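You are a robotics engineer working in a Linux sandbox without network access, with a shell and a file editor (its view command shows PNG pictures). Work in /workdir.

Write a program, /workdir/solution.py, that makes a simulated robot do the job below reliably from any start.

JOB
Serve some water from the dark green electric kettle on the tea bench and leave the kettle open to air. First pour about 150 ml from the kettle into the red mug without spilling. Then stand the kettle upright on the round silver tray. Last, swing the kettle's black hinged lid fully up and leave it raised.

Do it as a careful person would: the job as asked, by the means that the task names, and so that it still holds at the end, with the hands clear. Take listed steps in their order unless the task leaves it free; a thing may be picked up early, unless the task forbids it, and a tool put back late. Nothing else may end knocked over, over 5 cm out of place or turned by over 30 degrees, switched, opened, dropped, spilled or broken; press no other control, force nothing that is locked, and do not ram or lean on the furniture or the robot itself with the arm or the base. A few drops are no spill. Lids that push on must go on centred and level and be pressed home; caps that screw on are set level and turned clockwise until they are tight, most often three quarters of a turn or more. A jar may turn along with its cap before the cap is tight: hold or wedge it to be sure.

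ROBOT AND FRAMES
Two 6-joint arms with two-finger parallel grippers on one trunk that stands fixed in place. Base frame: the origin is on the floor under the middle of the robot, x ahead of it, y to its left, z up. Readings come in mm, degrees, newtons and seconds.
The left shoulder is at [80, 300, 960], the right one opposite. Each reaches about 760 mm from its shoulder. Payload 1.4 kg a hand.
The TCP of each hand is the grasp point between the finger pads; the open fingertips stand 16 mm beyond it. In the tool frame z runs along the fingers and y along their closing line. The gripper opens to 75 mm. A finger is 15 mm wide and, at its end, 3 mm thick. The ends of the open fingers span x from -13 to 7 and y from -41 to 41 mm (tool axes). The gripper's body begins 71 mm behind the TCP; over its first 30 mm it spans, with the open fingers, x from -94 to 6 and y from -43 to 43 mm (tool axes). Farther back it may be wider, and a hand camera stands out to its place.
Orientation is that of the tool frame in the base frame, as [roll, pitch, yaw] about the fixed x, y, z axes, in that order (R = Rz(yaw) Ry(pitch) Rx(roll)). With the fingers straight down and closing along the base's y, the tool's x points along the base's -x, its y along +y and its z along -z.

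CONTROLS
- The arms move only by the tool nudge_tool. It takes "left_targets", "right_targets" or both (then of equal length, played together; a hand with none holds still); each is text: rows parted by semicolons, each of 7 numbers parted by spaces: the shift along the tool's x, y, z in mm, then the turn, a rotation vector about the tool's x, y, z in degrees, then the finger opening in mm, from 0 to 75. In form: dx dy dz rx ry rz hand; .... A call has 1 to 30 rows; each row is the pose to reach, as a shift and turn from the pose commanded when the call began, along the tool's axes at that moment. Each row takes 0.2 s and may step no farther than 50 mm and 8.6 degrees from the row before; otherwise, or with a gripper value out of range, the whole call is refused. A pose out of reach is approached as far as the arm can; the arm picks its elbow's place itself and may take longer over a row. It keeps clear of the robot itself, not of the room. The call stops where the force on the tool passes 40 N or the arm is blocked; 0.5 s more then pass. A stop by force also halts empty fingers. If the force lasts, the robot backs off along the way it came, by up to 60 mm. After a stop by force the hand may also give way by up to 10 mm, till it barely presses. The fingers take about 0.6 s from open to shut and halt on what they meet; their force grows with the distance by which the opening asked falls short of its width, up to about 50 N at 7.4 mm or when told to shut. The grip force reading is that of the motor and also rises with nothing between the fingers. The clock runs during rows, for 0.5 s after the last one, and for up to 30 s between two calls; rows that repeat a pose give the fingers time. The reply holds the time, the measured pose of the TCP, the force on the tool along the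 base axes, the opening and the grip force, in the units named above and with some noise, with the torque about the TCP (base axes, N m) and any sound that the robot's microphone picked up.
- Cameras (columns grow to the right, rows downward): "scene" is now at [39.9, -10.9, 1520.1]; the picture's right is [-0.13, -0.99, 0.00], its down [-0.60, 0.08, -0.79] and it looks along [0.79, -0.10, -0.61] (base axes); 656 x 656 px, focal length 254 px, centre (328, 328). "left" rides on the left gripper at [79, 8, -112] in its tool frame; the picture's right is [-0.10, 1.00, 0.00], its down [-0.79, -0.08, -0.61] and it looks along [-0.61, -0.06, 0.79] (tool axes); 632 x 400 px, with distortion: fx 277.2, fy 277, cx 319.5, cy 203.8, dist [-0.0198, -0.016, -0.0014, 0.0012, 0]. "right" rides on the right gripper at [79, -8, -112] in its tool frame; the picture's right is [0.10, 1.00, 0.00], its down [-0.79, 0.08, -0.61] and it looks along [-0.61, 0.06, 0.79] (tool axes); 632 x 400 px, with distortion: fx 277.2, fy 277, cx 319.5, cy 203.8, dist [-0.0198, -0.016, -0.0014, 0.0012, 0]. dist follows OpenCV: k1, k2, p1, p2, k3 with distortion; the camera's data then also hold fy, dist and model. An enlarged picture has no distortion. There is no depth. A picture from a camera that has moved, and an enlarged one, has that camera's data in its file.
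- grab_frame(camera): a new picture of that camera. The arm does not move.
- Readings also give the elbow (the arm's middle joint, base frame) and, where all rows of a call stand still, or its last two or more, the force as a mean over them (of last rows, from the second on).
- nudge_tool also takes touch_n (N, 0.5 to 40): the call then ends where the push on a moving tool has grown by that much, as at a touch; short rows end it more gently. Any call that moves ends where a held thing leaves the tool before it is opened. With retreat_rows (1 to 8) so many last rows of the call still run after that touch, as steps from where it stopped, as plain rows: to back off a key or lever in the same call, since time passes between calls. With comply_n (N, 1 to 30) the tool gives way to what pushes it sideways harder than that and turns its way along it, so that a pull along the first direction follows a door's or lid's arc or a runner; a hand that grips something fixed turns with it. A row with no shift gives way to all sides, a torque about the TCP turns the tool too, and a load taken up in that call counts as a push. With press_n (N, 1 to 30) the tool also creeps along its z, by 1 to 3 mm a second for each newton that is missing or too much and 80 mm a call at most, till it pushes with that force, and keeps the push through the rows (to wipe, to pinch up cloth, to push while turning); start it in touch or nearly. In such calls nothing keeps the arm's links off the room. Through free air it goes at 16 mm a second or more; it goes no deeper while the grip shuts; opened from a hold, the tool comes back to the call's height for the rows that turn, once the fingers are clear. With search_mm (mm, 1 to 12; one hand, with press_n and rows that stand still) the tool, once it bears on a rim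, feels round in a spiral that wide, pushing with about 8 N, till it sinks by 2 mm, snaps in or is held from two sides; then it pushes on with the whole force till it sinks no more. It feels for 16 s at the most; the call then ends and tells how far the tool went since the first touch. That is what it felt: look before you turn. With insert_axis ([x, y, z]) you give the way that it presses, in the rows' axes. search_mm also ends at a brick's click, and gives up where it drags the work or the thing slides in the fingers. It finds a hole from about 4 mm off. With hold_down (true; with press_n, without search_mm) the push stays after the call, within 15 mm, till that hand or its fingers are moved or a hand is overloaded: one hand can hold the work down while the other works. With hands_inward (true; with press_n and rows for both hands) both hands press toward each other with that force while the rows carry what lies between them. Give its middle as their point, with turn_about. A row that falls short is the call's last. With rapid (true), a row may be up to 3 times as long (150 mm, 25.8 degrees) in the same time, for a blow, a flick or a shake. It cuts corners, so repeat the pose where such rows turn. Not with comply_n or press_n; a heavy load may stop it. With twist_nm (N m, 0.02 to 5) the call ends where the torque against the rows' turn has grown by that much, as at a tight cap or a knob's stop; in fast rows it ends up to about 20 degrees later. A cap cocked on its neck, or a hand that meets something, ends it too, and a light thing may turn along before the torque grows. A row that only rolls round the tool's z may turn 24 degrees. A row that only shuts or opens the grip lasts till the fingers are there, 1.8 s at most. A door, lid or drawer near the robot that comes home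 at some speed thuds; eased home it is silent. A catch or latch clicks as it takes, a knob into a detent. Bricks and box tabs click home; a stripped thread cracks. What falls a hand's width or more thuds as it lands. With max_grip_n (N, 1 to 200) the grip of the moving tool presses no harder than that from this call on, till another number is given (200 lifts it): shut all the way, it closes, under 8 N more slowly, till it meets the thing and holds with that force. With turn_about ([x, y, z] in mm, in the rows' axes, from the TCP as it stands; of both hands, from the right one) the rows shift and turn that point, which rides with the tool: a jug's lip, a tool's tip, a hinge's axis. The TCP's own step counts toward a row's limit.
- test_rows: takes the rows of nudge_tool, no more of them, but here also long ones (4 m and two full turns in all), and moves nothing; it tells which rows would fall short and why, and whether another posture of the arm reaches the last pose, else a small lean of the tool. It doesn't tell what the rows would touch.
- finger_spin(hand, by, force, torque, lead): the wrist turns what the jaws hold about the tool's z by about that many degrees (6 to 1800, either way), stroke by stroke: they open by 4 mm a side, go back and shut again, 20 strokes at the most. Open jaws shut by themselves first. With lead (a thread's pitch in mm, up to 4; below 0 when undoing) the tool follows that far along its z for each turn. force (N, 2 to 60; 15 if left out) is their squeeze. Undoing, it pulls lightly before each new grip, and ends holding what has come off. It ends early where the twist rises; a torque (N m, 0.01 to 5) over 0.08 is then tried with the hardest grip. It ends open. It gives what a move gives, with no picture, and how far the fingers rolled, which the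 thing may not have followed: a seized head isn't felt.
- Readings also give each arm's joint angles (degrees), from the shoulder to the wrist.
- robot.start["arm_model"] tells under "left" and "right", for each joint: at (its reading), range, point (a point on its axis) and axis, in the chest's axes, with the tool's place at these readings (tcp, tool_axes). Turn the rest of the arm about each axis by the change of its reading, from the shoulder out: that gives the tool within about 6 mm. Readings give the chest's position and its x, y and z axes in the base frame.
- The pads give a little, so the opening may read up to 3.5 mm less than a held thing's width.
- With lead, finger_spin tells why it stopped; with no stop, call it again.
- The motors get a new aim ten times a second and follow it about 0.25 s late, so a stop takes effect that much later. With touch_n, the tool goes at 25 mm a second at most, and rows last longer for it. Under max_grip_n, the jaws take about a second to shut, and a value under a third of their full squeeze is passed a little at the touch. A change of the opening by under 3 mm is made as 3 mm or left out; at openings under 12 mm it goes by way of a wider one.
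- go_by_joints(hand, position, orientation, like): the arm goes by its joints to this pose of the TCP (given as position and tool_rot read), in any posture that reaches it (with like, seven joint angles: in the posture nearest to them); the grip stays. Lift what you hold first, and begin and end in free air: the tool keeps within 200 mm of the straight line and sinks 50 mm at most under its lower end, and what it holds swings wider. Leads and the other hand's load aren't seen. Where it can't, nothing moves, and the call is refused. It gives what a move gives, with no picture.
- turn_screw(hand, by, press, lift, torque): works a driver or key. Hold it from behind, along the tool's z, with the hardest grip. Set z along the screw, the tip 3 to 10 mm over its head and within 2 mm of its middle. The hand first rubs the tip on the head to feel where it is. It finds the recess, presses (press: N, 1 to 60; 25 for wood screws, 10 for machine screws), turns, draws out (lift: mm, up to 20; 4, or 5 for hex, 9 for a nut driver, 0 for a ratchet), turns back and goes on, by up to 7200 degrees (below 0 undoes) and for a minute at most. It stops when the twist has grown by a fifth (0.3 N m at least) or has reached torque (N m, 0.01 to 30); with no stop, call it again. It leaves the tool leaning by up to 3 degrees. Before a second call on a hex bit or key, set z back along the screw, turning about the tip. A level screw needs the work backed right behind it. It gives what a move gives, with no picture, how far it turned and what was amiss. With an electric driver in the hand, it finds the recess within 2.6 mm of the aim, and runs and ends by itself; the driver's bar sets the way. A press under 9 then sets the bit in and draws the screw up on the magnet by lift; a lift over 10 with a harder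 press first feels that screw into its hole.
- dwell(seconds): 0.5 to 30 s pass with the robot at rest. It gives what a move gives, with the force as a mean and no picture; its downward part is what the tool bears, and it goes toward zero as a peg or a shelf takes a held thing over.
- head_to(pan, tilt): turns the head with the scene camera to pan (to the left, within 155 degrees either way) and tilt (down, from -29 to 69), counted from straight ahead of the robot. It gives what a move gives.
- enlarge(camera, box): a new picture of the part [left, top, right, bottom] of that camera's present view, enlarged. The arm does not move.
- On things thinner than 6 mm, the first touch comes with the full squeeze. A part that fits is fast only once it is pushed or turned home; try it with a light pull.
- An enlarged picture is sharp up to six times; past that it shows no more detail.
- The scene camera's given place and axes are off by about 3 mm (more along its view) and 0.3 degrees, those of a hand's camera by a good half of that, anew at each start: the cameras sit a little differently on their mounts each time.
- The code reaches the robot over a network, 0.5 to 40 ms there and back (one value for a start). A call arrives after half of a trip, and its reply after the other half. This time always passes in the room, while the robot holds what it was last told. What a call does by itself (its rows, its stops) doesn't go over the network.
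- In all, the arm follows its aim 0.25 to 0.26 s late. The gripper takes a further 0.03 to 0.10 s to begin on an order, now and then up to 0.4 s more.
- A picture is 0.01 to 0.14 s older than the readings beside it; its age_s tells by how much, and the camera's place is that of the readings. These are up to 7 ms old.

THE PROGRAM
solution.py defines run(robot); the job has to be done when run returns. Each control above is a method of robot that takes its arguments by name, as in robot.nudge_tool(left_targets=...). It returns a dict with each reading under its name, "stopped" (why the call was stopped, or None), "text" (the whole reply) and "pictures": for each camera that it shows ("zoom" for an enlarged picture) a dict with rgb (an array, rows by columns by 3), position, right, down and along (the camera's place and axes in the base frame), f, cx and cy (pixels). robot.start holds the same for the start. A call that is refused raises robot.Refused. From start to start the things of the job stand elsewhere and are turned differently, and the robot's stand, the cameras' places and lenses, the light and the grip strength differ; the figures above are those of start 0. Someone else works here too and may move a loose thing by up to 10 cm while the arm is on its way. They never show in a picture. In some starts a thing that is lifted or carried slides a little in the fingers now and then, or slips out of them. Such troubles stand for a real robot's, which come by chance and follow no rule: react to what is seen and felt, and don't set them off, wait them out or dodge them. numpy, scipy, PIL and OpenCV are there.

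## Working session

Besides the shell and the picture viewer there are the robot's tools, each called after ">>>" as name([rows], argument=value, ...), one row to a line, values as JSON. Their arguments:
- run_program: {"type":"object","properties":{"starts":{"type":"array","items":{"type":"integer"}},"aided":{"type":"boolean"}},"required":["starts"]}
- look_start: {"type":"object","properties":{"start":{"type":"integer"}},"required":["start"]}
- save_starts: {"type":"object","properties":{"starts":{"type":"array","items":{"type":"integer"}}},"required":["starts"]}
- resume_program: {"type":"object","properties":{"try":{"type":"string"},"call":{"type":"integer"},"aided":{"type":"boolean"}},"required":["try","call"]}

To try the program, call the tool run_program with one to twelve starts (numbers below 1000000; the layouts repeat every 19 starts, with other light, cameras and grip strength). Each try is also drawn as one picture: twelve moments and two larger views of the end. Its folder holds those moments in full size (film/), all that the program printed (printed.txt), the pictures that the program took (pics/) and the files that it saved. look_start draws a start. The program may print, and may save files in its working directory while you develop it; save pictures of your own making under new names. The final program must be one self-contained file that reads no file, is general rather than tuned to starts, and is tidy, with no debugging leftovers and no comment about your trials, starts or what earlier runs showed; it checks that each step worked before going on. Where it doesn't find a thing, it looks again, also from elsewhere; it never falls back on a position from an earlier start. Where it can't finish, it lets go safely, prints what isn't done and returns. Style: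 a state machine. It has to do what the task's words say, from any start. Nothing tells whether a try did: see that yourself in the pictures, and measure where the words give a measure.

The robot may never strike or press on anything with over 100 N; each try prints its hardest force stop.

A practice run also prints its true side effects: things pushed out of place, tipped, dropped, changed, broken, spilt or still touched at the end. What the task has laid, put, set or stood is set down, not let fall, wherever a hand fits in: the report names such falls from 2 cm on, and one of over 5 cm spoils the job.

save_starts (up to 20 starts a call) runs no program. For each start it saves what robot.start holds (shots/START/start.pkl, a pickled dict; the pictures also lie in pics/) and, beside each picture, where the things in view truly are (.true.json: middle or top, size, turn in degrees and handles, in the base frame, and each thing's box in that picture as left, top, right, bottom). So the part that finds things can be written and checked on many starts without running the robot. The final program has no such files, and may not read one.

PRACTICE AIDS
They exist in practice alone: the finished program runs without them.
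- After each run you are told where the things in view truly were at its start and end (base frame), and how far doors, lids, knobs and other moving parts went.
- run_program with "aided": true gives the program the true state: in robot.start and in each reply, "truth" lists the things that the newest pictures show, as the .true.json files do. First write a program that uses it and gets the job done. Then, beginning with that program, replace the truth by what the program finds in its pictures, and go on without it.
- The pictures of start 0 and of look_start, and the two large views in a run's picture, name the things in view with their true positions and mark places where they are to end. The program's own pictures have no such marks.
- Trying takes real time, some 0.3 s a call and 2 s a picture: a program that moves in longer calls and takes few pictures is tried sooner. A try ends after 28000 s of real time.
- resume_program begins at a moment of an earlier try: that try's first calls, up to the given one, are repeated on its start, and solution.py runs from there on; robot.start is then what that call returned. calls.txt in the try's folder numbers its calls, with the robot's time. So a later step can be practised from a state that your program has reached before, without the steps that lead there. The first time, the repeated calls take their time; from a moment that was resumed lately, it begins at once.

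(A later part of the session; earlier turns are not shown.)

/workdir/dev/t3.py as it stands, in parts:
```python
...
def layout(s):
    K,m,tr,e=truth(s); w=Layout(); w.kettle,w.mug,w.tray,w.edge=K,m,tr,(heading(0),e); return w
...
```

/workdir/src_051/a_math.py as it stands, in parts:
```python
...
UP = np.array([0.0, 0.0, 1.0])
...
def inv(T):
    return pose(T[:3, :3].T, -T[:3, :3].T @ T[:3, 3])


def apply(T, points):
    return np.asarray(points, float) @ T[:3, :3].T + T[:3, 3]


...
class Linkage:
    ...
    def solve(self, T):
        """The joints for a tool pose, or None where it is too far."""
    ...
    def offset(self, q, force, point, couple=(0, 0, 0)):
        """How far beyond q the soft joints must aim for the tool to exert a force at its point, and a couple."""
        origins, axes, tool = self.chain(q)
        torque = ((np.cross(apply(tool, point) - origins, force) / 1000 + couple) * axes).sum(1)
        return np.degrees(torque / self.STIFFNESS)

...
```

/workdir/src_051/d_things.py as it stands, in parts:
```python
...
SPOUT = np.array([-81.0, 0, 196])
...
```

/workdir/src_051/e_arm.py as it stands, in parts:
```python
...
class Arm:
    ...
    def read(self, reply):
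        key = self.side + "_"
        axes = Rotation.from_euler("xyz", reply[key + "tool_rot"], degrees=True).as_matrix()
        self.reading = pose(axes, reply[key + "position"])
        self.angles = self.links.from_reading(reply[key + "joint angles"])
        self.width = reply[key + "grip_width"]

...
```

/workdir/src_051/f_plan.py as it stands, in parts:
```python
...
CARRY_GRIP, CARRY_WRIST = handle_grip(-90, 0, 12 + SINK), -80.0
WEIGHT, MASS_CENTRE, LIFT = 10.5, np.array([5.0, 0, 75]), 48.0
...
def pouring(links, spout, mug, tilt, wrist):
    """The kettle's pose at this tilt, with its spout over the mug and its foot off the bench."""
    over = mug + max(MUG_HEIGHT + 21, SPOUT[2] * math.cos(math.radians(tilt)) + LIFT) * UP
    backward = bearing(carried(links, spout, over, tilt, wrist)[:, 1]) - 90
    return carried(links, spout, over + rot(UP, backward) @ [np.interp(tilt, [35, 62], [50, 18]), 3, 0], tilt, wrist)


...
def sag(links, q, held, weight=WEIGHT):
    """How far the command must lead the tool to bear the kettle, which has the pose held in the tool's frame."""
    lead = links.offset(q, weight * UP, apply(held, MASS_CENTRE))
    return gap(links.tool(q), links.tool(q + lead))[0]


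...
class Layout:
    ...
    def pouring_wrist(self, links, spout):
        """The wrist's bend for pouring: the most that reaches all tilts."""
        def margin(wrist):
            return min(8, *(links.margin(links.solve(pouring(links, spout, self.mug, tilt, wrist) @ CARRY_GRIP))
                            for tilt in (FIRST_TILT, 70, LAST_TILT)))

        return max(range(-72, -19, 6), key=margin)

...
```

```bash
cd /workdir && cp final_051.py solution.py; sed -E 's/ +/ /g; s/\[ /[/g' runs/052_start212/log.txt | awk '$1>=24' | cut -c1-230 | head -110
```

```text
 24 40.7 mv left pos [459.2 65.4 1105.6] err [2.2 -0.5 -5.2] dq [0.3 0.7 -0.2 0.1 -0.5 0.1] lag 6 w 36.2 F 0 load [0. 0. 0.] 
 25 42.8 mv left pos [399.7 145. 1208.6] err [1.1 -0.7 -1. ] dq [-0. 0.3 -0.1 -0. 0.2 -0.2] lag 2 w 36.2 F 0 load [0. 0. 0.] 
 26 46.2 mv left pos [229. 501.6 1128.5] err [-0.5 -0.4 0.5] dq [0.5 0.1 -0.4 0.5 -0.6 -0.4] lag 1 w 36.2 F 0 load [0. 0. 0.] 
 26 46.2 == survey trueK [549.1 200.5 920.1] yaw -103 lean 0.1 lid -0.0
 29 47.3 fit kettle_near body 81/100 ev88 [543.7 207.6 924.4] moved 25/0.5 
 29 47.3 NEAR [548.6 210.3 918.5] vs true [-0.5 9.8 -1.6] [-0.2 0.4 0.1] False
 30 47.3 fit find_mug mug 91/100 ev106 [649.4 -191.5 925.7] moved 13/0.4 vs true [-7.4 9.4 5.7]
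 31 47.3 fit find_tray tray 97/100 ev116 [608.9 -1.2 921.1] moved 4/0.5 
 31 47.3 == take trueK [549.1 200.5 920.1] yaw -103 lean 0.1 lid -0.0
 32 54.8 mv right pos [440.7 60.7 1186. ] err [0.4 -2.2 0.6] dq [-0.2 -0.3 0.1 0.7 0.1 0.2] lag 2 w 52.1 F 0 load [0. 0. 0.] 
 33 56.6 mv right pos [445.9 102.8 1077.2] err [-0.5 -4. 2.7] dq [-0.2 -1.1 1.1 0.1 0.3 0. ] lag 5 w 52.1 F 0 load [0. 0. 0.] 
 34 57.4 mv right pos [448. 106.7 1075. ] err [1.5 -0.1 0.5] dq [-0.2 0.1 -0.3 0.2 0.2 0. ] lag 4 w 52.1 F 0 load [0. 0. 0.] 
 35 57.4 fit line_up kettle 93/100 ev97 [534. 211. 934.4] moved 22/3.1 vs true [-15.3 5. 8.8] [-1.5 2.5 -1. ]
 35 57.4 correct right bias [1.4 -1.9 0.7 1.3 -3.3 2.2]
 36 60.1 mv right pos [482.9 99.6 1050.4] err [-2.5 1.9 1.9] dq [0.4 0.1 -0.4 -0.2 -0.5 -0.6] lag 5 w 52.1 F 0 load [0. 0. 0.] 
 37 60.9 mv right pos [484.3 98.3 1050. ] err [-1.1 0.6 1.5] dq [0.2 0.1 -0.3 -0.3 -0.4 -0.6] lag 6 w 52.1 F 0 load [0. 0. 0.] 
 38 60.9 fit line_up kettle 88/100 ev79 [551.3 207.6 917.4] moved 4/2.5 vs true [-3.5 7.4 -3.8] [0.3 0.5 -2.3]
 38 60.9 correct right bias [1.8 -1.3 0.5 0.6 -5.6 2.5]
 39 63.4 mv right pos [530.8 88.4 1046. ] err [-1.3 1.5 1.5] dq [0.2 -0.3 -0. 0.5 0.1 0.6] lag 6 w 52.1 F 0 load [0. 0. 0.] trueK [549.1 200.5 920.1] yaw -103 lean 0.1 lid -0.0
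 40 64.1 mv right pos [531.8 88.9 1042.5] err [-0.4 2.1 -2. ] dq [0.2 0.4 -0.2 -0.4 -0.1 -0.2] lag 5 w 52.1 F 0 load [0. 0. 0.] trueK [549.1 200.5 920.1] yaw -103 lean 0.1 lid -0.0
 41 64.9 mv right pos [532.4 88. 1043.5] err [0.2 1.1 -1. ] dq [0.1 0.3 -0.2 -0.4 -0.1 -0.2] lag 4 w 52.1 F 0 load [0. 0. 0.] trueK [549.1 200.5 920.1] yaw -103 lean 0.1 lid -0.0
 42 66.4 fingers 31.0 right pos [533.9 86.9 1043.8] err [1.7 0. -0.7] dq [-0.1 0.3 -0.2 -0.5 0.1 -0.3] lag 4 w 31.0 F 0 load [0. 0. 0.] trueK [549.1 200.5 920.1] yaw -103 lean 0.1 lid -0.0
 43 68.0 mv right pos [550. 83.8 1043.5] err [-3.6 2. -1. ] dq [0.4 -0.2 0.6 -0.5 -0.2 -0.5] lag 8 w 31.0 F 0 load [0. 0. 0.] trueK [549.4 200.4 920. ] yaw -103 lean 0.1 lid -0.0
 44 68.7 mv right pos [551.5 82.5 1042.5] err [-2.1 0.7 -2. ] dq [0.2 -0.1 0.3 0.3 -0.2 0. ] lag 9 w 31.0 F 0 load [0. 0. 0.] trueK [549.8 199.8 920. ] yaw -103 lean 0.0 lid -0.0
 45 70.2 fingers 0.0 right pos [551.9 78.6 1040.6] err [-1.7 -3.2 -3.9] dq [0. -0.1 -0. 1.9 -0.8 0.2] lag 7 w 21.1 F 53 load [0. 0. 0.] trueK [552.2 200.5 919.9] yaw -102 lean 0.2 lid -0.0
 46 71.0 mv right pos [551.1 79.2 1040.4] err [-0.8 0.6 -0.3] dq [0.1 0. -0.1 0.4 -0.1 0.2] lag 1 w 21.1 F 53 load [0. 0. 0.] trueK [552.2 200.5 919.9] yaw -102 lean 0.2 lid -0.0
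 47 73.9 mv right pos [513.4 83.5 1046.8] err [2. -9.4 2.3] dq [-0.7 -1. 1.1 0.3 -1. 1.7] lag 53 w 20.6 F 53 load [0. 0. 6.3] trueK [537.9 199.6 920.1] yaw -112 lean 0.3 lid -0.0
 48 81.0 STOPPED stopped in row 30 (right hand): the arm was blocked; the commanded pose is now the measured one
 48 81.0 == recover trueK [476.4 -357.1 1041.7] yaw -103 lean 61.9 lid -0.0
 49 81.7 mv left pos [229.1 501.9 1126.1] err [-0.4 -0.1 -1.9] dq [0.4 -0. 0.1 0.2 -0.4 -0.4] lag 2 w 36.2 F 0 load [0. 0. 0.] 
 49 81.7 == put_back trueK [478.6 -355.9 1041.4] yaw -103 lean 61.2 lid -0.0
 50 85.0 mv right pos [535.3 -340.5 1347.4] err [-39.8 -7.3 62.3] dq [0.9 -11.3 11.9 -15.3 -2.7 -4.9] lag 17 w 20.4 F 53 load [0. 0. 10.5] trueK [496.2 -324.7 1171.9] yaw -122 lean 49.0 lid -0.0
 51 85.9 mv right pos [551.8 -336.2 1332.4] err [-23.4 -3.1 47.2] dq [0.5 -8. 8.4 -12. -0.9 -1.6] lag 16 w 20.4 F 53 load [0. 0. 10.5] trueK [508.6 -312.8 1158.5] yaw -118 lean 48.1 lid -0.0
 52 86.8 mv right pos [563.9 -336.8 1321.3] err [-11.3 -3.6 36.2] dq [-0.1 -3.8 2.4 -7.3 -0.1 0.1] lag 13 w 20.4 F 53 load [0. 0. 10.5] trueK [515.6 -312.4 1148.9] yaw -116 lean 49.1 lid -0.0
 53 88.4 mv right pos [576.1 -334.7 1304.3] err [0.9 -1.6 19.2] dq [-0.3 -0.2 -1.4 -3.7 0.5 0.6] lag 12 w 20.4 F 53 load [0. 0. 10.5] trueK [519. -310.2 1134.8] yaw -112 lean 51.2 lid -0.0
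 54 88.4 fit check_load kettle 87/100 ev117 [524.1 -302.3 1127.4] moved 23/7.3 vs true [4.5 3.5 -7.4] [0. 1.3 0.9]
 55 95.8 mv right pos [591. 96.3 1059.1] err [57.1 23.1 16.1] dq [-2.9 20.4 -29.9 -10.5 6.3 -18.3] lag 76 w 19.9 F 53 load [0. 0. 0.] trueK [587.1 221.8 923.7] yaw -100 lean 2.9 lid -0.0
 56 97.7 fingers 21.9 right pos [593.3 91.4 1059.9] err [59.4 18.2 16.9] dq [-3.3 20.4 -29.7 -11. 6.8 -21.3] lag 76 w 24.2 F 15 load [0. 0. 0.] trueK [586.6 223.2 920. ] yaw -99 lean 0.0 lid -0.0
 57 98.5 mv right pos [593.3 91.4 1059.9] err [59.4 18.2 16.9] dq [-3.3 20.4 -29.7 -11. 6.8 -21.3] lag 76 w 24.2 F 15 load [0. 0. 0.] trueK [586.6 223.2 920. ] yaw -99 lean 0.0 lid -0.0
 58 100.0 == recover trueK [590.6 221.4 922.4] yaw -97 lean 2.0 lid -0.0
 59 100.7 mv right pos [607. 93.6 1067.9] err [2. 2.3 -11.3] dq [0. 1.7 -1.8 2. 0. 0.1] lag 11 w 24.0 F 14 load [0. 0. 0.] trueK [590.7 221.4 922.5] yaw -97 lean 1.9 lid -0.0
 60 102.3 fingers 36.0 right pos [606.7 92.2 1071.7] err [1.7 0.9 -7.5] dq [-0.1 4.8 -7.3 1.4 0.6 -0.4] lag 8 w 36.0 F 0 load [0. 0. 0.] trueK [596.2 221.2 920. ] yaw -92 lean 0.1 lid -0.0
 61 105.1 mv right pos [507.7 117.4 1093.8] err [3.2 -4.6 17. ] dq [-0.7 -1.1 1.1 -3.6 3.4 0.5] lag 18 w 36.0 F 0 load [0. 0. 0.] 
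 62 105.8 mv left pos [229.1 501.9 1126.1] err [-0.4 -0.1 -1.9] dq [0.4 -0. 0.1 0.2 -0.4 -0.4] lag 2 w 36.2 F 0 load [0. 0. 0.] 
 63 110.6 mv right pos [432. -475.6 1283.7] err [-0.4 -18.3 -8.3] dq [-4.9 0.2 4. -6.3 4.7 5.8] lag 19 w 36.0 F 0 load [0. 0. 0.] 
 64 113.1 mv right pos [243. -515.2 1103.8] err [13.6 -13.2 -24.2] dq [-3.7 1.7 7. -10. 5.9 4. ] lag 32 w 36.0 F 0 load [0. 0. 0.] 
 64 113.1 == survey trueK [595.4 219.8 920. ] yaw -94 lean 0.1 lid -0.0
 67 114.2 fit kettle_near body 78/100 ev82 [589.6 227.2 923.6] moved 23/0.4 
 67 114.2 NEAR [593.4 229.5 919.7] vs true [-2. 9.7 -0.3] [0.1 0.6 0.1] False
 68 114.2 fit find_mug mug 91/100 ev106 [649.3 -191.4 925.8] moved 13/0.3 vs true [-7.6 9.5 5.8]
 69 114.2 fit find_tray tray 96/100 ev116 [608.6 -1.1 921.4] moved 2/0.5 
 69 114.2 == take trueK [595.4 219.8 920. ] yaw -94 lean 0.1 lid -0.0
 70 121.8 mv right pos [484.7 52.5 1217. ] err [-6.9 -15. 21.3] dq [-0.6 -4.4 6.2 -8.6 2.1 -2.5] lag 26 w 52.1 F 0 load [0. 0. 0.] 
 71 123.7 mv right pos [512.2 101.6 1105.3] err [2.5 -9. 29.6] dq [-0.8 -3. 4.2 -10.4 2.4 -4.9] lag 29 w 52.1 F 0 load [0. 0. 0.] 
 72 124.5 mv right pos [510.4 109.4 1096.5] err [0.6 -1.2 20.8] dq [-0. -0.9 2. -9.4 0.3 -3.1] lag 28 w 52.1 F 0 load [0. 0. 0.] 
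 73 125.2 mv right pos [511. 111. 1094.5] err [1.3 0.4 18.8] dq [-0. -0.6 0.6 -6.2 -0.1 -0.7] lag 30 w 52.1 F 0 load [0. 0. 0.] 
 74 126.0 mv right pos [510.9 110.9 1085.2] err [1.2 0.3 9.5] dq [-0. -0.2 0.4 -3.8 -0.2 -0.4] lag 29 w 52.1 F 0 load [0. 0. 0.] 
 75 126.0 fit line_up kettle 93/100 ev119 [594.6 231.3 923.6] moved 4/1.4 vs true [0.7 11.7 4. ] [0.6 -0.2 1.3]
 75 126.0 correct right bias [1.6 -1.5 0.4 0.1 -4.4 1.7]
 76 128.5 mv right pos [548.7 113. 1060.5] err [-1. 5. 10.8] dq [0.4 0.2 -1.2 -1.5 -0.6 0.7] lag 33 w 52.1 F 0 load [0. 0. 0.] 
 77 129.2 mv right pos [551.4 111.2 1054.8] err [1.7 3.2 5.1] dq [0. 0.4 -1.3 -0. 0.1 0.7] lag 35 w 52.1 F 0 load [0. 0. 0.] 
 78 130.0 mv right pos [550.9 108.7 1046. ] err [1.2 0.6 -3.7] dq [-0.1 0.4 -0.2 0.3 0.1 0.6] lag 29 w 52.1 F 0 load [0. 0. 0.] 
 79 130.7 mv right pos [550.9 108.3 1046.6] err [1.3 0.2 -3.1] dq [-0.1 0.4 -0.2 0.1 0.1 -0.1] lag 27 w 52.1 F 0 load [0. 0. 0.] 
 80 130.7 fit line_up kettle 91/100 ev92 [597.6 225.2 919.8] moved 6/1.4 vs true [-1.5 5.2 -0.6] [0.7 0.2 -1. ]
 80 130.7 correct right bias [1.6 -1.4 0.7 -0.8 -5.5 1.3]
 81 133.3 mv right pos [594.7 105.1 1050.6] err [-2.8 0.1 4.9] dq [0.2 -0.6 -0.5 2. -0.3 0.6] lag 37 w 52.1 F 0 load [0. 0. 0.] trueK [595.4 219.8 920. ] yaw -94 lean 0.1 lid -0.0
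 82 134.0 mv right pos [598.2 104. 1046.2] err [0.6 -1. 0.5] dq [-0.1 0.1 -0.6 1.1 -0.2 0.6] lag 37 w 52.1 F 0 load [0. 0. 0.] trueK [595.4 219.8 920. ] yaw -94 lean 0.1 lid -0.0
 83 135.6 fingers 31.0 right pos [598.4 105.7 1047.2] err [0.9 0.6 1.4] dq [-0.1 0.1 -0.6 0.8 0.3 0.6] lag 38 w 31.0 F 0 load [0. 0. 0.] trueK [595.4 219.8 920. ] yaw -94 lean 0.1 lid -0.0
 84 137.1 mv right pos [616.6 104.4 1043.8] err [-2.9 0.7 -1.9] dq [0.2 -0.4 0.7 0.6 -0.3 0.4] lag 36 w 31.0 F 0 load [0. 0. 0.] trueK [598.6 219.3 920. ] yaw -91 lean 0.0 lid -0.0
 85 137.8 mv right pos [618.2 104.1 1043.5] err [-1.4 0.5 -2.2] dq [0.1 0.2 -0.5 1.4 -0.4 0.5] lag 34 w 31.2 F 1 load [0. 0. 0.] trueK [599.3 219.2 920. ] yaw -91 lean 0.0 lid -0.0
 86 139.4 fingers 0.0 right pos [620.4 99.7 1041.1] err [0.9 -3.9 -4.6] dq [-0.2 0.5 -0.8 1.8 -0.9 0.1] lag 33 w 21.1 F 53 load [0. 0. 0.] trueK [601.2 219. 920. ] yaw -89 lean 0.0 lid -0.0
 87 141.1 mv right pos [622.9 99.1 1044.3] err [2.5 -0.6 3.2] dq [-0.3 -0.6 2.2 -4.1 1.2 -1.8] lag 4 w 21.1 F 53 load [0. 0. 0.] trueK [601.7 219.3 920.1] yaw -88 lean 0.1 lid -0.0
 88 144.9 mv right pos [519.7 91. 1053.6] err [3.3 -11.1 7.9] dq [-0.7 -0.2 4.3 -17.8 0.5 -15.1] lag 43 w 20.9 F 53 load [0. 0. 5.2] trueK [544. 203. 923.3] yaw -109 lean 2.4 lid -0.0
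 89 151.9 STOPPED stopped in row 30 (right hand): the arm was blocked; the commanded pose is now the measured one
 89 151.9 == recover trueK [467.1 -376.2 1032.8] yaw -102 lean 57.9 lid -0.0
 90 152.7 mv left pos [229.1 501.9 1126.1] err [-0.4 -0.1 -1.9] dq [0.4 -0. 0.1 0.2 -0.4 -0.4] lag 3 w 36.2 F 0 load [0. 0. 0.] 
 90 152.7 == put_back trueK [470. -374.3 1030.9] yaw -102 lean 57.3 lid -0.0
 91 155.5 mv right pos [522.9 -389.2 1314.9] err [-30.8 -6. 60.8] dq [0.2 -7.5 4.5 -10.6 -1.8 -2.4] lag 15 w 20.9 F 53 load [0. 0. 10.5] trueK [480.4 -370.5 1141.1] yaw -118 lean 47.7 lid -0.0
 92 156.4 mv right pos [535.9 -387. 1304.5] err [-17.7 -3.8 50.4] dq [-0. -4.5 1.1 -7.5 -0.8 -0.7] lag 15 w 20.9 F 53 load [0. 0. 10.5] trueK [488.7 -364.5 1132.7] yaw -115 lean 48.0 lid -0.0
 93 158.2 mv right pos [552.4 -382.6 1283.9] err [-1.2 0.7 29.8] dq [0.1 -0.9 -1.6 -4.2 0.1 -0.1] lag 11 w 20.9 F 53 load [0. 0. 10.5] trueK [494.3 -361.4 1116.4] yaw -110 lean 50.7 lid -0.0
 94 159.1 mv right pos [554.7 -382.2 1271.9] err [1. 1.1 17.8] dq [-0. 0.1 -2.4 -1.2 0.5 0.7] lag 14 w 20.9 F 53 load [0. 0. 10.5] trueK [488.6 -359. 1107.8] yaw -107 lean 52.4 lid -0.0
 95 159.1 fit check_load kettle 82/100 ev119 [496.4 -352.8 1099.1] moved 14/8.7 vs true [7.6 3.7 -8.9] [0.7 0.7 1.3]
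 96 166.9 STOPPED stopped in row 30 (right hand): the arm was blocked; the commanded pose is now the measured one
 96 166.9 == recover trueK [583.7 7.8 1001.4] yaw -99 lean 37.9 lid -0.0
 97 167.6 mv left pos [229.1 501.9 1125.3] err [-0.3 -0.1 -2.7] dq [0.4 -0. 0.2 0.2 -0.4 -0.4] lag 3 w 36.2 F 0 load [0. 0. 0.] 
 97 167.6 == put_back trueK [585. 11.7 995.9] yaw -98 lean 37.6 lid -0.0
 98 171.9 STOPPED stopped in row 16 (right hand): the arm was blocked; the commanded pose is now the measured one
 98 171.9 == recover trueK [559.4 43.4 1002.8] yaw -101 lean 29.5 lid -0.0
 99 172.7 mv left pos [228.8 502.2 1125.3] err [-0.7 0.2 -2.7] dq [0.5 -0. 0.2 0.2 -0.4 -0.4] lag 3 w 36.2 F 0 load [0. 0. 0.] 
 99 172.7 == put_back trueK [559.7 47.4 979.7] yaw -99 lean 31.2 lid -0.0
 100 176.6 STOPPED stopped in row 14 (right hand): the arm was blocked; the commanded pose is now the measured one
 100 176.6 == recover trueK [537.9 24.5 1007.2] yaw -101 lean 31.0 lid -0.0
 101 177.3 mv left pos [228.8 502.2 1125.3] err [-0.7 0.2 -2.7] dq [0.5 -0. 0.2 0.2 -0.4 -0.4] lag 3 w 36.2 F 0 load [0. 0. 0.] 
 101 177.3 == put_back trueK [539.6 29.6 995.3] yaw -100 lean 31.4 lid -0.0
 102 181.2 STOPPED stopped in row 14 (right hand): the arm was blocked; the commanded pose is now the measured one
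 102 181.2 == recover trueK [518.2 5.3 1024.4] yaw -102 lean 31.9 lid -0.0
 103 181.9 mv left pos [228.8 502.2 1125.3] err [-0.7 0.2 -2.7] dq [0.5 -0. 0.2 0.2 -0.4 -0.4] lag 3 w 36.2 F 0 load [0. 0. 0.] 
 103 181.9 == put_back trueK [520.3 11.6 1020.3] yaw -101 lean 31.2 lid -0.0
 104 185.8 STOPPED stopped in row 14 (right hand): the arm was blocked; the commanded pose is now the measured one
 104 185.8 == recover trueK [498.8 -15.7 1063.6] yaw -104 lean 31.2 lid -0.0
 105 186.6 mv left pos [229. 501.7 1125.7] err [-0.5 -0.3 -2.3] dq [0.4 -0.1 0.2 0.2 -0.4 -0.4] lag 3 w 36.2 F 0 load [0. 0. 0.] 
 105 186.6 == put_back trueK [500.7 -9.2 1055.3] yaw -102 lean 31.2 lid -0.0
 106 189.6 mv right pos [505. -80.3 1302.1] err [-20.4 -25.3 47.9] dq [-0.5 -10.3 11.5 -16.2 -0.5 4. ] lag 30 w 20.9 F 53 load [0. 0. 10.5] trueK [516.4 12.3 1151.8] yaw -107 lean 11.4 lid -0.0
 107 190.5 mv right pos [507.1 -75.7 1304.7] err [-18.3 -20.8 50.5] dq [-0.2 -8.1 7.5 -13.8 -0.4 1. ] lag 22 w 20.9 F 53 load [0. 0. 10.5] trueK [514. 7.8 1149.8] yaw -107 lean 15.1 lid -0.0
 108 191.5 mv right pos [515.3 -64. 1294.9] err [-10.1 -9. 40.7] dq [0.1 -4.2 2.7 -10.2 -0.3 0.2] lag 18 w 20.9 F 53 load [0. 0. 10.5] trueK [515.9 12.1 1135.9] yaw -106 lean 18.3 lid -0.0
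 109 193.0 mv right pos [524.9 -53.4 1284.7] err [-0.4 1.5 30.5] dq [0.1 -0. -2.9 -5.9 0.3 0.1] lag 11 w 20.9 F 53 load [0. 0. 10.5] trueK [519.4 17.3 1123.9] yaw -105 lean 21.0 lid -0.0
 110 193.0 fit check_load kettle 90/100 ev126 [523.1 26.9 1119.1] moved 11/2.5 vs true [4.6 7. -5.8] [0. 0.8 0.7]
 111 197.4 STOPPED stopped in row 14 (right hand): the arm was blocked; the commanded pose is now the measured one
 111 197.4 == give_up trueK [552.7 152.7 948.2] yaw -101 lean 22.2 lid -0.0
 112 200.6 mv right pos [546.4 91.3 1052.6] err [10.2 9.4 3.4] dq [-0.2 3.9 -6.1 -0.9 0.5 -3.4] lag 14 w 20.9 F 53 load [0. 0. 0.] trueK [551.4 206. 922.7] yaw -100 lean 2.0 lid -0.0
```

View /workdir/runs/051_start212/film/04_81s.png

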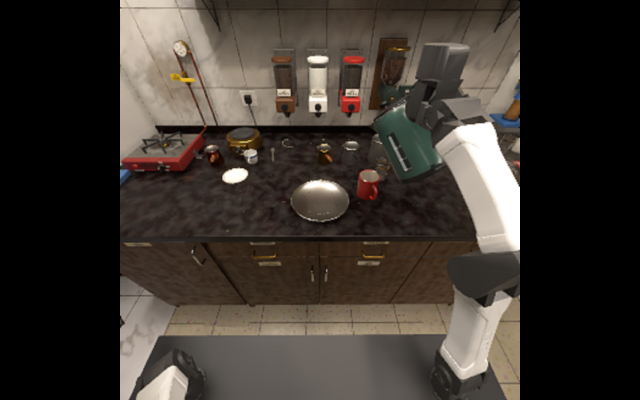

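```bash
cd /workdir && python3 - <<'E'
import glob,re
rows=[]
for f in sorted(glob.glob('runs/0[3-5]*/log.txt')):
    L=open(f).read().splitlines()
    st=''
    best=[]
    for l in L:
        if ' == ' in l: st=l.split()[3]
        m=re.search(r'mv right .* lag (\d+) .*load \[([^]]*)\]',l)
        if m and float(m[2].split()[2])>5: best.append((int(m[1]),st))
    stops=sum('blocked' in l for l in L)
    s=int(f.split('start')[1].split('/')[0])
    if best: print(f.split('/')[1],'L%d'%(s%19),{k:max(b for b,x in best if x==k) for k in dict.fromkeys(x for _,x in best)},'BLOCKED %d'%stops if stops else '')
E
```

```text
032_start0 L0 {'': 97} 
035_start0 L0 {'take': 80, 'carry': 46, 'pour': 47, 'place': 66} 
035_start3 L3 {'take': 56} BLOCKED 1
035_start7 L7 {'take': 86, 'carry': 46, 'pour': 46, 'place': 71} 
036_start12 L12 {'take': 76, 'carry': 46, 'pour': 43, 'place': 56} BLOCKED 1
036_start18 L18 {'take': 79, 'carry': 39, 'pour': 40, 'place': 65} 
036_start3 L3 {'take': 74, 'carry': 57, 'pour': 57, 'recover': 12, 'place': 22} 
036_start4 L4 {'take': 80, 'carry': 40, 'pour': 40, 'place': 60} 
036_start9 L9 {'turn': 68, 'take': 78, 'carry': 31, 'pour': 34, 'place': 60} 
041_start100 L5 {'take': 71, 'carry': 34, 'pour': 34, 'place': 57} 
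041_start104 L9 {'take': 84, 'carry': 36, 'pour': 39, 'place': 65} 
041_start107 L12 {'take': 76, 'carry': 54, 'pour': 51, 'place': 60} 
041_start96 L1 {'take': 70, 'carry': 37, 'pour': 38, 'place': 59} 
041_start97 L2 {'take': 85, 'carry': 52, 'pour': 50, 'place': 61} 
041_start98 L3 {'take': 74, 'carry': 74, 'pour': 74, 'place': 69} 
042_start114 L0 {'take': 79, 'carry': 47, 'pour': 51, 'recover': 39, 'place': 69} 
042_start118 L4 {'take': 85, 'carry': 43, 'pour': 45, 'place': 64} 
042_start120 L6 {'take': 82, 'carry': 33, 'pour': 35, 'place': 61} 
042_start121 L7 {'take': 80, 'carry': 44, 'pour': 44, 'place': 67} 
042_start122 L8 {'take': 69, 'carry': 32, 'pour': 36, 'place': 60} 
042_start124 L10 {'take': 76, 'carry': 39, 'pour': 42, 'place': 58} 
043_start114 L0 {'pour': 53} 
044_start125 L11 {'take': 69, 'carry': 37, 'pour': 41, 'place': 60} 
044_start127 L13 {'take': 70, 'carry': 37, 'pour': 37, 'place': 68} 
044_start128 L14 {'take': 68, 'carry': 31, 'pour': 32, 'recover': 27, 'place': 62, 'turn': 43} 
044_start129 L15 {'take': 78, 'carry': 32, 'pour': 37, 'place': 61} 
044_start130 L16 {'take': 74, 'carry': 37, 'pour': 40, 'place': 60} 
044_start133 L0 {'take': 82, 'carry': 48, 'pour': 46, 'place': 67} 
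045_start128 L14 {'take': 69} 
046_start117 L3 {'take': 77, 'carry': 73, 'pour': 72, 'place': 60} 
046_start128 L14 {'take': 69, 'carry': 27, 'pour': 32, 'place': 62} 
046_start131 L17 {'take': 70, 'carry': 30, 'pour': 34, 'place': 60} 
046_start132 L18 {'take': 78, 'carry': 37, 'pour': 38, 'place': 60} 
047_start128 L14 {'take': 71, 'put_back': 81, 'turn': 50, 'carry': 26, 'pour': 33, 'place': 63} 
048_start134 L1 {'take': 69} 
048_start137 L4 {'take': 79} 
048_start140 L7 {'take': 83} 
048_start142 L9 {'turn': 67} 
049_start134 L1 {'take': 73, 'carry': 46, 'pour': 38, 'place': 63} 
049_start137 L4 {'take': 82, 'carry': 59, 'pour': 42, 'place': 65} 
049_start140 L7 {'take': 84, 'carry': 67, 'pour': 46, 'place': 65} 
049_start142 L9 {'take': 83, 'carry': 37, 'pour': 40, 'place': 68} 
052_start212 L3 {'take': 53, 'put_back': 30} BLOCKED 8
```

```bash
cd /workdir && cat dev/t3.py; grep -l blocked runs/*/log.txt runs/*/printed.txt | head -30
```

```text
__name__='x'
exec(open('/workdir/dev/t1.py').read())
class Rb: start=pickle.load(open('shots/0/start.pkl','rb'))
arms=[Arm(Rb,'left'),Arm(Rb,'right')]; RL=arms[1].links
def layout(s):
    K,m,tr,e=truth(s); w=Layout(); w.kettle,w.mug,w.tray,w.edge=K,m,tr,(heading(0),e); return w
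def desc(G): return '(%d,%d)'%(round(wrap(bearing(G[:,2])-180)),round(-math.degrees(math.asin(G[2,2]))))
def plan_turns(w):
    o=''
    for i in range(4):
        if (w.taking(RL,w.kettle)>0): break
        arm,G,path=w.turn_for_taking(arms); w.kettle=path[-1]
        o+=' %s%s->%s %d'%(arm.side[0],desc(G),w.kettle[:2,3].round(),bearing(w.kettle[:,0]))
    else: o+=' FAIL'
    spot=w.lifting_spots(RL)[0]; K=carried(RL,np.zeros(3),spot); path=w.slide_to(K)
    return o+' | take wr %d spot %s sag %d ease %d'%(RL.solve(w.kettle@CARRY_GRIP)[4],spot[:2].round(),sag(RL,RL.solve(K@CARRY_GRIP),inv(CARRY_GRIP)),w.ease(RL,[T@CARRY_GRIP for T in path]))
if len(sys.argv)>1 and sys.argv[1]=='a':
  for s in range(19):
    w=layout(s); t=time.time(); o=plan_turns(w)+' %.1fs || '%(time.time()-t)
    for wr in (-84,-76):
        K=carried(RL,np.zeros(3),w.tray+4*UP,wrist=wr); q=RL.solve(K@CARRY_GRIP); sc,h,k=w.opening(arms,K)
        o+=' [%d m%d s%d: %d %s %d]'%(wr,RL.margin(q),sag(RL,q,inv(CARRY_GRIP)),sc,desc(h),-math.degrees(math.asin(k[2,2])))
    print(s,o)
runs/028_start2/log.txt
runs/030_start0/log.txt
runs/031_start16/log.txt
runs/035_start3/log.txt
runs/036_start12/log.txt
runs/052_start212/log.txt
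runs/005_start1/printed.txt
runs/007_start1/printed.txt
runs/010_start1/printed.txt
runs/028_start2/printed.txt
runs/030_start0/printed.txt
runs/035_start3/printed.txt
runs/036_start12/printed.txt
runs/051_start212/printed.txt
runs/052_start212/printed.txt
```

```bash
cd /workdir && cat > /tmp/a.py <<'E'
import sys; sys.argv=['x']
exec(open('/workdir/dev/t3.py').read())
H=inv(CARRY_GRIP)
for s in range(19):
    w=layout(s); wr=w.pouring_wrist(RL,SPOUT)
    print(s,w.mug[:2].round(),'dist %.0f'%np.linalg.norm((w.mug-RL.base)[:2]),'wrist',wr,[(int(sag(RL,RL.solve(pouring(RL,SPOUT,w.mug,t,wr)@CARRY_GRIP),H)),int(RL.margin(RL.solve(pouring(RL,SPOUT,w.mug,t,wr)@CARRY_GRIP)))) for t in (52,70,90,104)])
for mug in ([657,-201,920],[649,-191,920],[700,-191,920]):
  mug=np.array(mug,float); print(mug)
  for wr in range(-84,-19,6):
    o=[]
    for t in (52,70,90,104):
        q=RL.solve(pouring(RL,SPOUT,mug,t,wr)@CARRY_GRIP)
        o.append('   none' if q is None else '%3d/%3d'%(sag(RL,q,H),RL.margin(q)))
    q=RL.solve(pouring(RL,SPOUT,mug,52,wr)@CARRY_GRIP)
    print(wr,o,None if q is None else q.round(), None if q is None else RL.offset(q,WEIGHT*UP,apply(H,MASS_CENTRE)).round(1))
E
python3 /tmp/a.py; for r in 028_start2 030_start0 031_start16 035_start3 036_start12; do echo $r; grep -B2 -A4 blocked runs/$r/log.txt | sed -E 's/ +/ /g; s/\[ /[/g' | cut -c1-200 | head -9; done
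```

```text
0 [ 596. -361.] dist 540 wrist -72 [(43, 16), (42, 16), (43, 16), (44, 11)]
1 [ 536. -327.] dist 476 wrist -72 [(38, 16), (36, 15), (36, 16), (36, 11)]
2 [ 625. -318.] dist 566 wrist -66 [(52, 21), (50, 22), (50, 21), (51, 11)]
3 [ 657. -201.] dist 605 wrist -48 [(77, 39), (75, 40), (74, 25), (74, 10)]
4 [ 565. -284.] dist 506 wrist -72 [(40, 15), (38, 16), (39, 15), (40, 11)]
5 [ 520. -336.] dist 461 wrist -72 [(36, 15), (34, 15), (34, 15), (35, 11)]
6 [ 491. -257.] dist 433 wrist -72 [(34, 16), (32, 16), (32, 16), (32, 11)]
7 [ 580. -288.] dist 520 wrist -72 [(41, 16), (40, 16), (41, 16), (41, 11)]
8 [ 484. -290.] dist 424 wrist -72 [(34, 16), (31, 16), (31, 16), (31, 11)]
9 [ 504. -245.] dist 448 wrist -72 [(35, 15), (33, 16), (33, 16), (33, 11)]
10 [ 545. -344.] dist 487 wrist -72 [(38, 15), (37, 15), (37, 15), (38, 11)]
11 [ 516. -388.] dist 465 wrist -72 [(37, 15), (35, 16), (35, 16), (35, 11)]
12 [ 616. -411.] dist 567 wrist -66 [(52, 21), (50, 21), (50, 22), (51, 11)]
13 [ 516. -333.] dist 457 wrist -72 [(36, 15), (34, 15), (34, 16), (34, 11)]
14 [ 417. -314.] dist 357 wrist -72 [(29, 16), (27, 15), (26, 16), (25, 11)]
15 [ 497. -283.] dist 438 wrist -72 [(35, 16), (32, 16), (32, 15), (32, 11)]
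16 [ 523. -314.] dist 464 wrist -72 [(37, 16), (34, 16), (35, 15), (35, 11)]
17 [ 478. -279.] dist 418 wrist -72 [(33, 15), (31, 16), (30, 15), (30, 11)]
18 [ 556. -320.] dist 496 wrist -72 [(39, 15), (37, 16), (38, 15), (39, 11)]
[ 657. -201.  920.]
-84 [' 39/  4', ' 41/  3', '   none', '   none'] [ 20.  13.  87. -10. -84. -55.] [ 0.  -3.  -2.5 -5.1  0.  -0.2]
-78 [' 44/  9', ' 45/ 10', ' 46/  0', '   none'] [ 18.  12.  89. -11. -78. -55.] [ 0.  -3.  -2.6 -5.9  0.  -0.2]
-72 [' 50/ 16', ' 49/ 15', ' 50/ 11', '   none'] [ 16.  11.  90. -11. -72. -55.] [ 0.  -3.1 -2.7 -6.7  0.  -0.2]
-66 [' 56/ 22', ' 55/ 22', ' 55/ 19', '   none'] [ 14.  10.  91. -11. -66. -55.] [ 0.  -3.2 -2.8 -7.5  0.  -0.2]
-60 [' 63/ 28', ' 61/ 28', ' 61/ 24', '   none'] [ 12.   9.  92. -11. -60. -55.] [ 0.  -3.3 -2.9 -8.3  0.  -0.2]
-54 [' 70/ 34', ' 67/ 33', ' 67/ 25', ' 66/ -2'] [  9.   9.  92. -11. -54. -55.] [ 0.  -3.3 -3.  -9.   0.  -0.2]
-48 [' 77/ 39', ' 75/ 40', ' 74/ 25', ' 74/ 10'] [  7.   9.  92. -11. -48. -55.] [ 0.  -3.4 -3.1 -9.6  0.  -0.2]
-42 [' 85/ 46', ' 82/ 45', ' 82/ 25', ' 82/ 11'] [  5.  10.  91. -11. -42. -55.] [  0.   -3.5  -3.2 -10.3   0.   -0.2]
-36 [' 93/ 52', ' 90/ 45', ' 90/ 25', ' 90/ 11'] [  3.  11.  90. -11. -36. -55.] [  0.   -3.6  -3.2 -10.8   0.   -0.2]
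-30 ['100/ 58', ' 98/ 45', ' 98/ 25', ' 98/ 11'] [  1.  12.  89. -11. -30. -55.] [  0.   -3.7  -3.3 -11.3   0.   -0.2]
-24 ['107/ 60', '106/ 45', '107/ 25', '107/ 11'] [ -1.  13.  87. -10. -24. -55.] [  0.   -3.8  -3.4 -11.7   0.   -0.2]
[ 649. -191.  920.]
-84 [' 39/  4', ' 40/  3', '   none', '   none'] [ 21.  12.  88. -11. -84. -55.] [ 0.  -2.9 -2.5 -5.1  0.  -0.2]
-78 [' 44/  9', ' 44/ 10', ' 46/  7', '   none'] [ 19.  11.  90. -11. -78. -55.] [ 0.  -3.  -2.6 -5.9  0.  -0.2]
-72 [' 49/ 15', ' 48/ 16', ' 50/ 16', '   none'] [ 17.   9.  92. -11. -72. -55.] [ 0.  -3.1 -2.7 -6.7  0.  -0.2]
-66 [' 55/ 22', ' 54/ 22', ' 54/ 22', '   none'] [ 15.   8.  93. -11. -66. -55.] [ 0.  -3.1 -2.8 -7.5  0.  -0.2]
-60 [' 62/ 28', ' 60/ 28', ' 60/ 25', '   none'] [ 13.   8.  93. -11. -60. -55.] [ 0.  -3.2 -2.9 -8.3  0.  -0.2]
-54 [' 69/ 34', ' 67/ 34', ' 66/ 25', ' 66/  7'] [ 11.   8.  93. -11. -54. -55.] [ 0.  -3.3 -3.  -9.   0.  -0.2]
-48 [' 77/ 39', ' 74/ 40', ' 73/ 25', ' 73/ 11'] [  8.   8.  93. -11. -48. -55.] [ 0.  -3.4 -3.1 -9.6  0.  -0.2]
-42 [' 84/ 46', ' 82/ 45', ' 81/ 25', ' 81/ 11'] [  6.   8.  93. -11. -42. -55.] [  0.   -3.5  -3.2 -10.3   0.   -0.2]
-36 [' 92/ 52', ' 89/ 45', ' 89/ 25', ' 89/ 11'] [  4.   9.  92. -11. -36. -55.] [  0.   -3.6  -3.2 -10.8   0.   -0.2]
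-30 [' 99/ 58', ' 97/ 45', ' 97/ 25', ' 97/ 11'] [  2.  11.  90. -11. -30. -55.] [  0.   -3.7  -3.3 -11.3   0.   -0.2]
-24 ['106/ 62', '105/ 45', '106/ 25', '106/ 11'] [  0.  12.  88. -11. -24. -55.] [  0.   -3.8  -3.4 -11.7   0.   -0.2]
[ 700. -191.  920.]
-84 [' 44/  3', ' 46/  4', '   none', '   none'] [ 19.  24.  73.  -7. -84. -55.] [ 0.  -3.3 -2.5 -5.1  0.  -0.2]
-78 [' 49/ 10', ' 50/ 10', '   none', '   none'] [ 18.  22.  75.  -7. -78. -55.] [ 0.  -3.4 -2.6 -5.9  0.  -0.2]
-72 [' 55/ 15', ' 55/ 16', '   none', '   none'] [ 16.  21.  77.  -8. -72. -55.] [ 0.  -3.4 -2.7 -6.7  0.  -0.2]
-66 [' 61/ 22', ' 60/ 22', '   none', '   none'] [ 14.  20.  78.  -8. -66. -55.] [ 0.  -3.5 -2.8 -7.5  0.  -0.2]
-60 [' 68/ 27', ' 66/ 28', '   none', '   none'] [ 12.  19.  79.  -8. -60. -55.] [ 0.  -3.6 -2.9 -8.3  0.  -0.2]
-54 [' 76/ 34', ' 73/ 34', '   none', '   none'] [ 10.  19.  79.  -8. -54. -55.] [ 0.  -3.7 -3.  -9.   0.  -0.2]
-48 [' 83/ 39', ' 81/ 39', ' 78/-11', '   none'] [  8.  19.  79.  -8. -48. -55.] [ 0.  -3.8 -3.1 -9.6  0.  -0.2]
-42 [' 91/ 46', ' 89/ 39', ' 87/  2', '   none'] [  6.  20.  78.  -8. -42. -55.] [  0.   -3.8  -3.2 -10.3   0.   -0.2]
-36 [' 99/ 51', ' 97/ 39', ' 95/  7', '   none'] [  4.  21.  77.  -8. -36. -55.] [  0.   -3.9  -3.2 -10.8   0.   -0.2]
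-30 ['106/ 49', '105/ 38', '104/ 10', '   none'] [  2.  22.  75.  -7. -30. -55.] [  0.   -4.   -3.3 -11.3   0.   -0.2]
-24 ['113/ 46', '113/ 37', '113/ 11', '   none'] [  0.  24.  73.  -7. -24. -55.] [  0.   -4.1  -3.3 -11.7   0.   -0.2]
028_start2
 147 226.4 mv left pos [573.8 -96.9 1145.1] err [-0.9 -0.7 -3.1] dq [0.2 -0.1 0.8 -0.6 -0.6 -2.7] lag 42 w 22.3 load [0. 0. 2.] trueK [564.6 -102.4 924.2] yaw -130 lean 0.1 lid 0.1
 148 228.9 mv left pos [572.6 -98.6 1148. ] err [-0.8 -1. -4.9] dq [0.3 -0. 0.7 -0.3 -0.8 -2.6] lag 71 w 22.3 load [0. 0. 4.] trueK [564.8 -100.9 925.6] yaw -130 lean 1.3 lid 0.1
 149 231.9 STOPPED stopped in row 10 (left hand): the arm was blocked; the commanded pose is now the measured one
 149 231.9 == recover trueK [565. -99.5 926.6] yaw -130 lean 2.3 lid 0.0
 149 231.9 end trueK [565. -99.5 926.6] yaw -130 lean 2.3 lid 0.0
030_start0
 43 60.8 mv right pos [555. -23.8 1043. ] err [-0.7 1. -2.5] dq [0.1 0.1 0. 0.4 0. 0.1] lag 11 w 49.9 load [0. 0. 0.] trueK [523.3 98.9 920. ] yaw -86 lean 0.0 lid -0.0
 44 62.3 fingers 0.0 right pos [555.7 -27.3 1039.6] err [-0. -2.6 -5.9] dq [-0.1 0.2 0. 1.1 -0.1 -1.5] lag 15 w 21.3 load [0. 0. 0.] trueK [524. 98.5 921.3] yaw -86 lean 1.0 lid -0.0
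 45 65.3 STOPPED stopped in row 10 (right hand): the arm was blocked; the commanded pose is now the measured one
 45 65.3 == recover trueK [523.7 98.1 920.3] yaw -85 lean 0.5 lid -0.0
Traceback (most recent call last):
 File "solution.py", line 1402, in run
 job.run()
031_start16
 171 247.1 mv right pos [483. -165. 1018.8] err [-1.7 0.3 -2.1] dq [0.3 0.2 -0.2 0.8 -0.1 -1.9] lag 89 w 20.5 load [0. 0. -10.] trueK [540.9 -62.9 924. ] yaw -124 lean 0.1 lid 0.0
 172 247.8 mv right pos [483.3 -165.5 1018.7] err [-1.4 -0.3 -2.2] dq [0.2 0.2 -0.2 0.8 0. -2. ] lag 93 w 20.5 load [0. 0. -10.5] trueK [540.9 -62.9 924. ] yaw -124 lean 0.1 lid 0.0
 173 249.1 STOPPED stopped in row 1 (right hand): the arm was blocked; the commanded pose is now the measured one
 174 249.8 mv right pos [485.2 -165.5 1021.6] err [0.4 -0.3 0.7] dq [0. 0.1 -0.2 0. 0. -1. ] lag 14 w 20.5 load [0. 0. 0.] trueK [541.1 -62.8 924. ] yaw -124 lean 0.1 lid -0.0
 175 251.9 mv left pos [558.7 -40.4 1143.3] err [1.1 1.5 -2.3] dq [0.1 0.1 0.1 0.1 0.3 -0.1] lag 56 w 21.4 load [0. 0. -5.] trueK [541.1 -62.8 924. ] yaw -124 lean 0.1 lid -0.0
 176 252.6 mv left pos [558.6 -40.4 1142.4] err [1. 1.5 -3.1] dq [0.1 0.1 0.2 0.1 0.3 -0.1] lag 61 w 21.4 load [0. 0. -5.5] trueK [541.1 -62.8 924. ] yaw -124 lean 0.1 lid -0.0
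 177 253.3 mv left pos [558. -41.2 1142.4] err [0.4 0.7 -3.1] dq [0. 0.1 0.2 0.1 0.3 -0.1] lag 67 w 21.4 load [0. 0. -6.] trueK [541.1 -62.8 924. ] yaw -124 lean 0.1 lid -0.0
--
 180 255.5 mv left pos [558.2 -41.3 1141. ] err [0.6 0.6 -4.5] dq [0. 0.2 0.2 0.2 0.3 0. ] lag 83 w 21.4 load [0. 0. -7.5] trueK [541.1 -62.8 924. ] yaw -124 lean 0.1 lid -0.0
035_start3
 51 69.0 mv right pos [545.4 66. 1041.9] err [-1.1 -0.3 -1.1] dq [0.1 0. 0. 0.5 0. -1.1] lag 1 w 22.2 load [0. 0. 0.] trueK [558.1 190.2 920. ] yaw -106 lean 0.0 lid -0.0
 52 71.9 mv right pos [515.7 61.6 1047.1] err [3.3 -5.6 1.4] dq [-0.6 -0.1 -0.4 1.1 -0.2 0.1] lag 56 w 22.0 load [0. 0. 6.7] trueK [546.1 180.1 920.1] yaw -114 lean 0.2 lid -0.0
 53 77.2 STOPPED stopped in row 21 (right hand): the arm was blocked; the commanded pose is now the measured one
 53 77.2 == recover trueK [549.6 -35.8 970.5] yaw -140 lean 38.6 lid -0.0
 54 77.9 mv left pos [229.8 501.3 1128.4] err [0.3 -0.7 0.4] dq [-0.2 0.5 -0.9 1.1 0.2 -0.4] lag 1 w 36.0 load [0. 0. 0.] 
 54 77.9 == carry trueK [551.9 -31. 969.9] yaw -138 lean 38.1 lid -0.0
 56 77.9 fit find_mug mug 174/185 n1 [643.5 -198.1 928.9] moved 11/0.2 vs true [-13.3 2.9 8.9]
036_start12
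 175 256.9 fingers 0.0 left pos [616.2 -131.2 1142.6] err [-0.4 -0.8 0.1] dq [-0. 0.2 -0.5 0.6 -0.2 -0.1] lag 8 w 22.8 load [0. 0. 0.] trueK [616.9 -147.1 925. ] yaw -131 lean 0.8 lid 0.0
 176 257.6 mv left pos [615.9 -131.4 1143.1] err [-0.3 -0.1 0.5] dq [0. 0. -0.2 0.3 -0.1 0. ] lag 1 w 22.8 load [0. 0. 0.] trueK [617. -147.2 924.9] yaw -131 lean 0.8 lid 0.0
 177 263.8 STOPPED stopped in row 26 (left hand): the arm was blocked; the commanded pose is now the measured one
 177 263.8 TUG left pos [617.7 -129.6 1143. ] err [0. 0. 0.] dq [0. 0. 0. 0. 0. 0.] lag 0 w 22.8 load [0. 0. 0.] right pos [555.6 -251.9 1023.6] err [0. 0. 0.] dq [0. 0. 0. 0. 0. 0.] lag 0 w 20.4 load
 177 263.8 == recover trueK [617.8 -146.6 925.3] yaw -131 lean 1.0 lid 0.0
 178 264.5 mv left pos [617.9 -129.4 1142.1] err [0.2 0.2 -0.9] dq [0. 0. 0.1 0. 0.1 0. ] lag 0 w 22.8 load [0. 0. 0.] trueK [617.8 -146.8 925.2] yaw -131 lean 1.0 lid 0.0
 179 266.0 fingers 36.0 left pos [617.8 -129.6 1142.6] err [0. -0. -0.4] dq [0. 0. 0.1 -0.1 0. 0. ] lag 0 w 35.7 load [0. 0. 0.] trueK [617.7 -147.5 925.1] yaw -131 lean 0.6 lid -0.0
```

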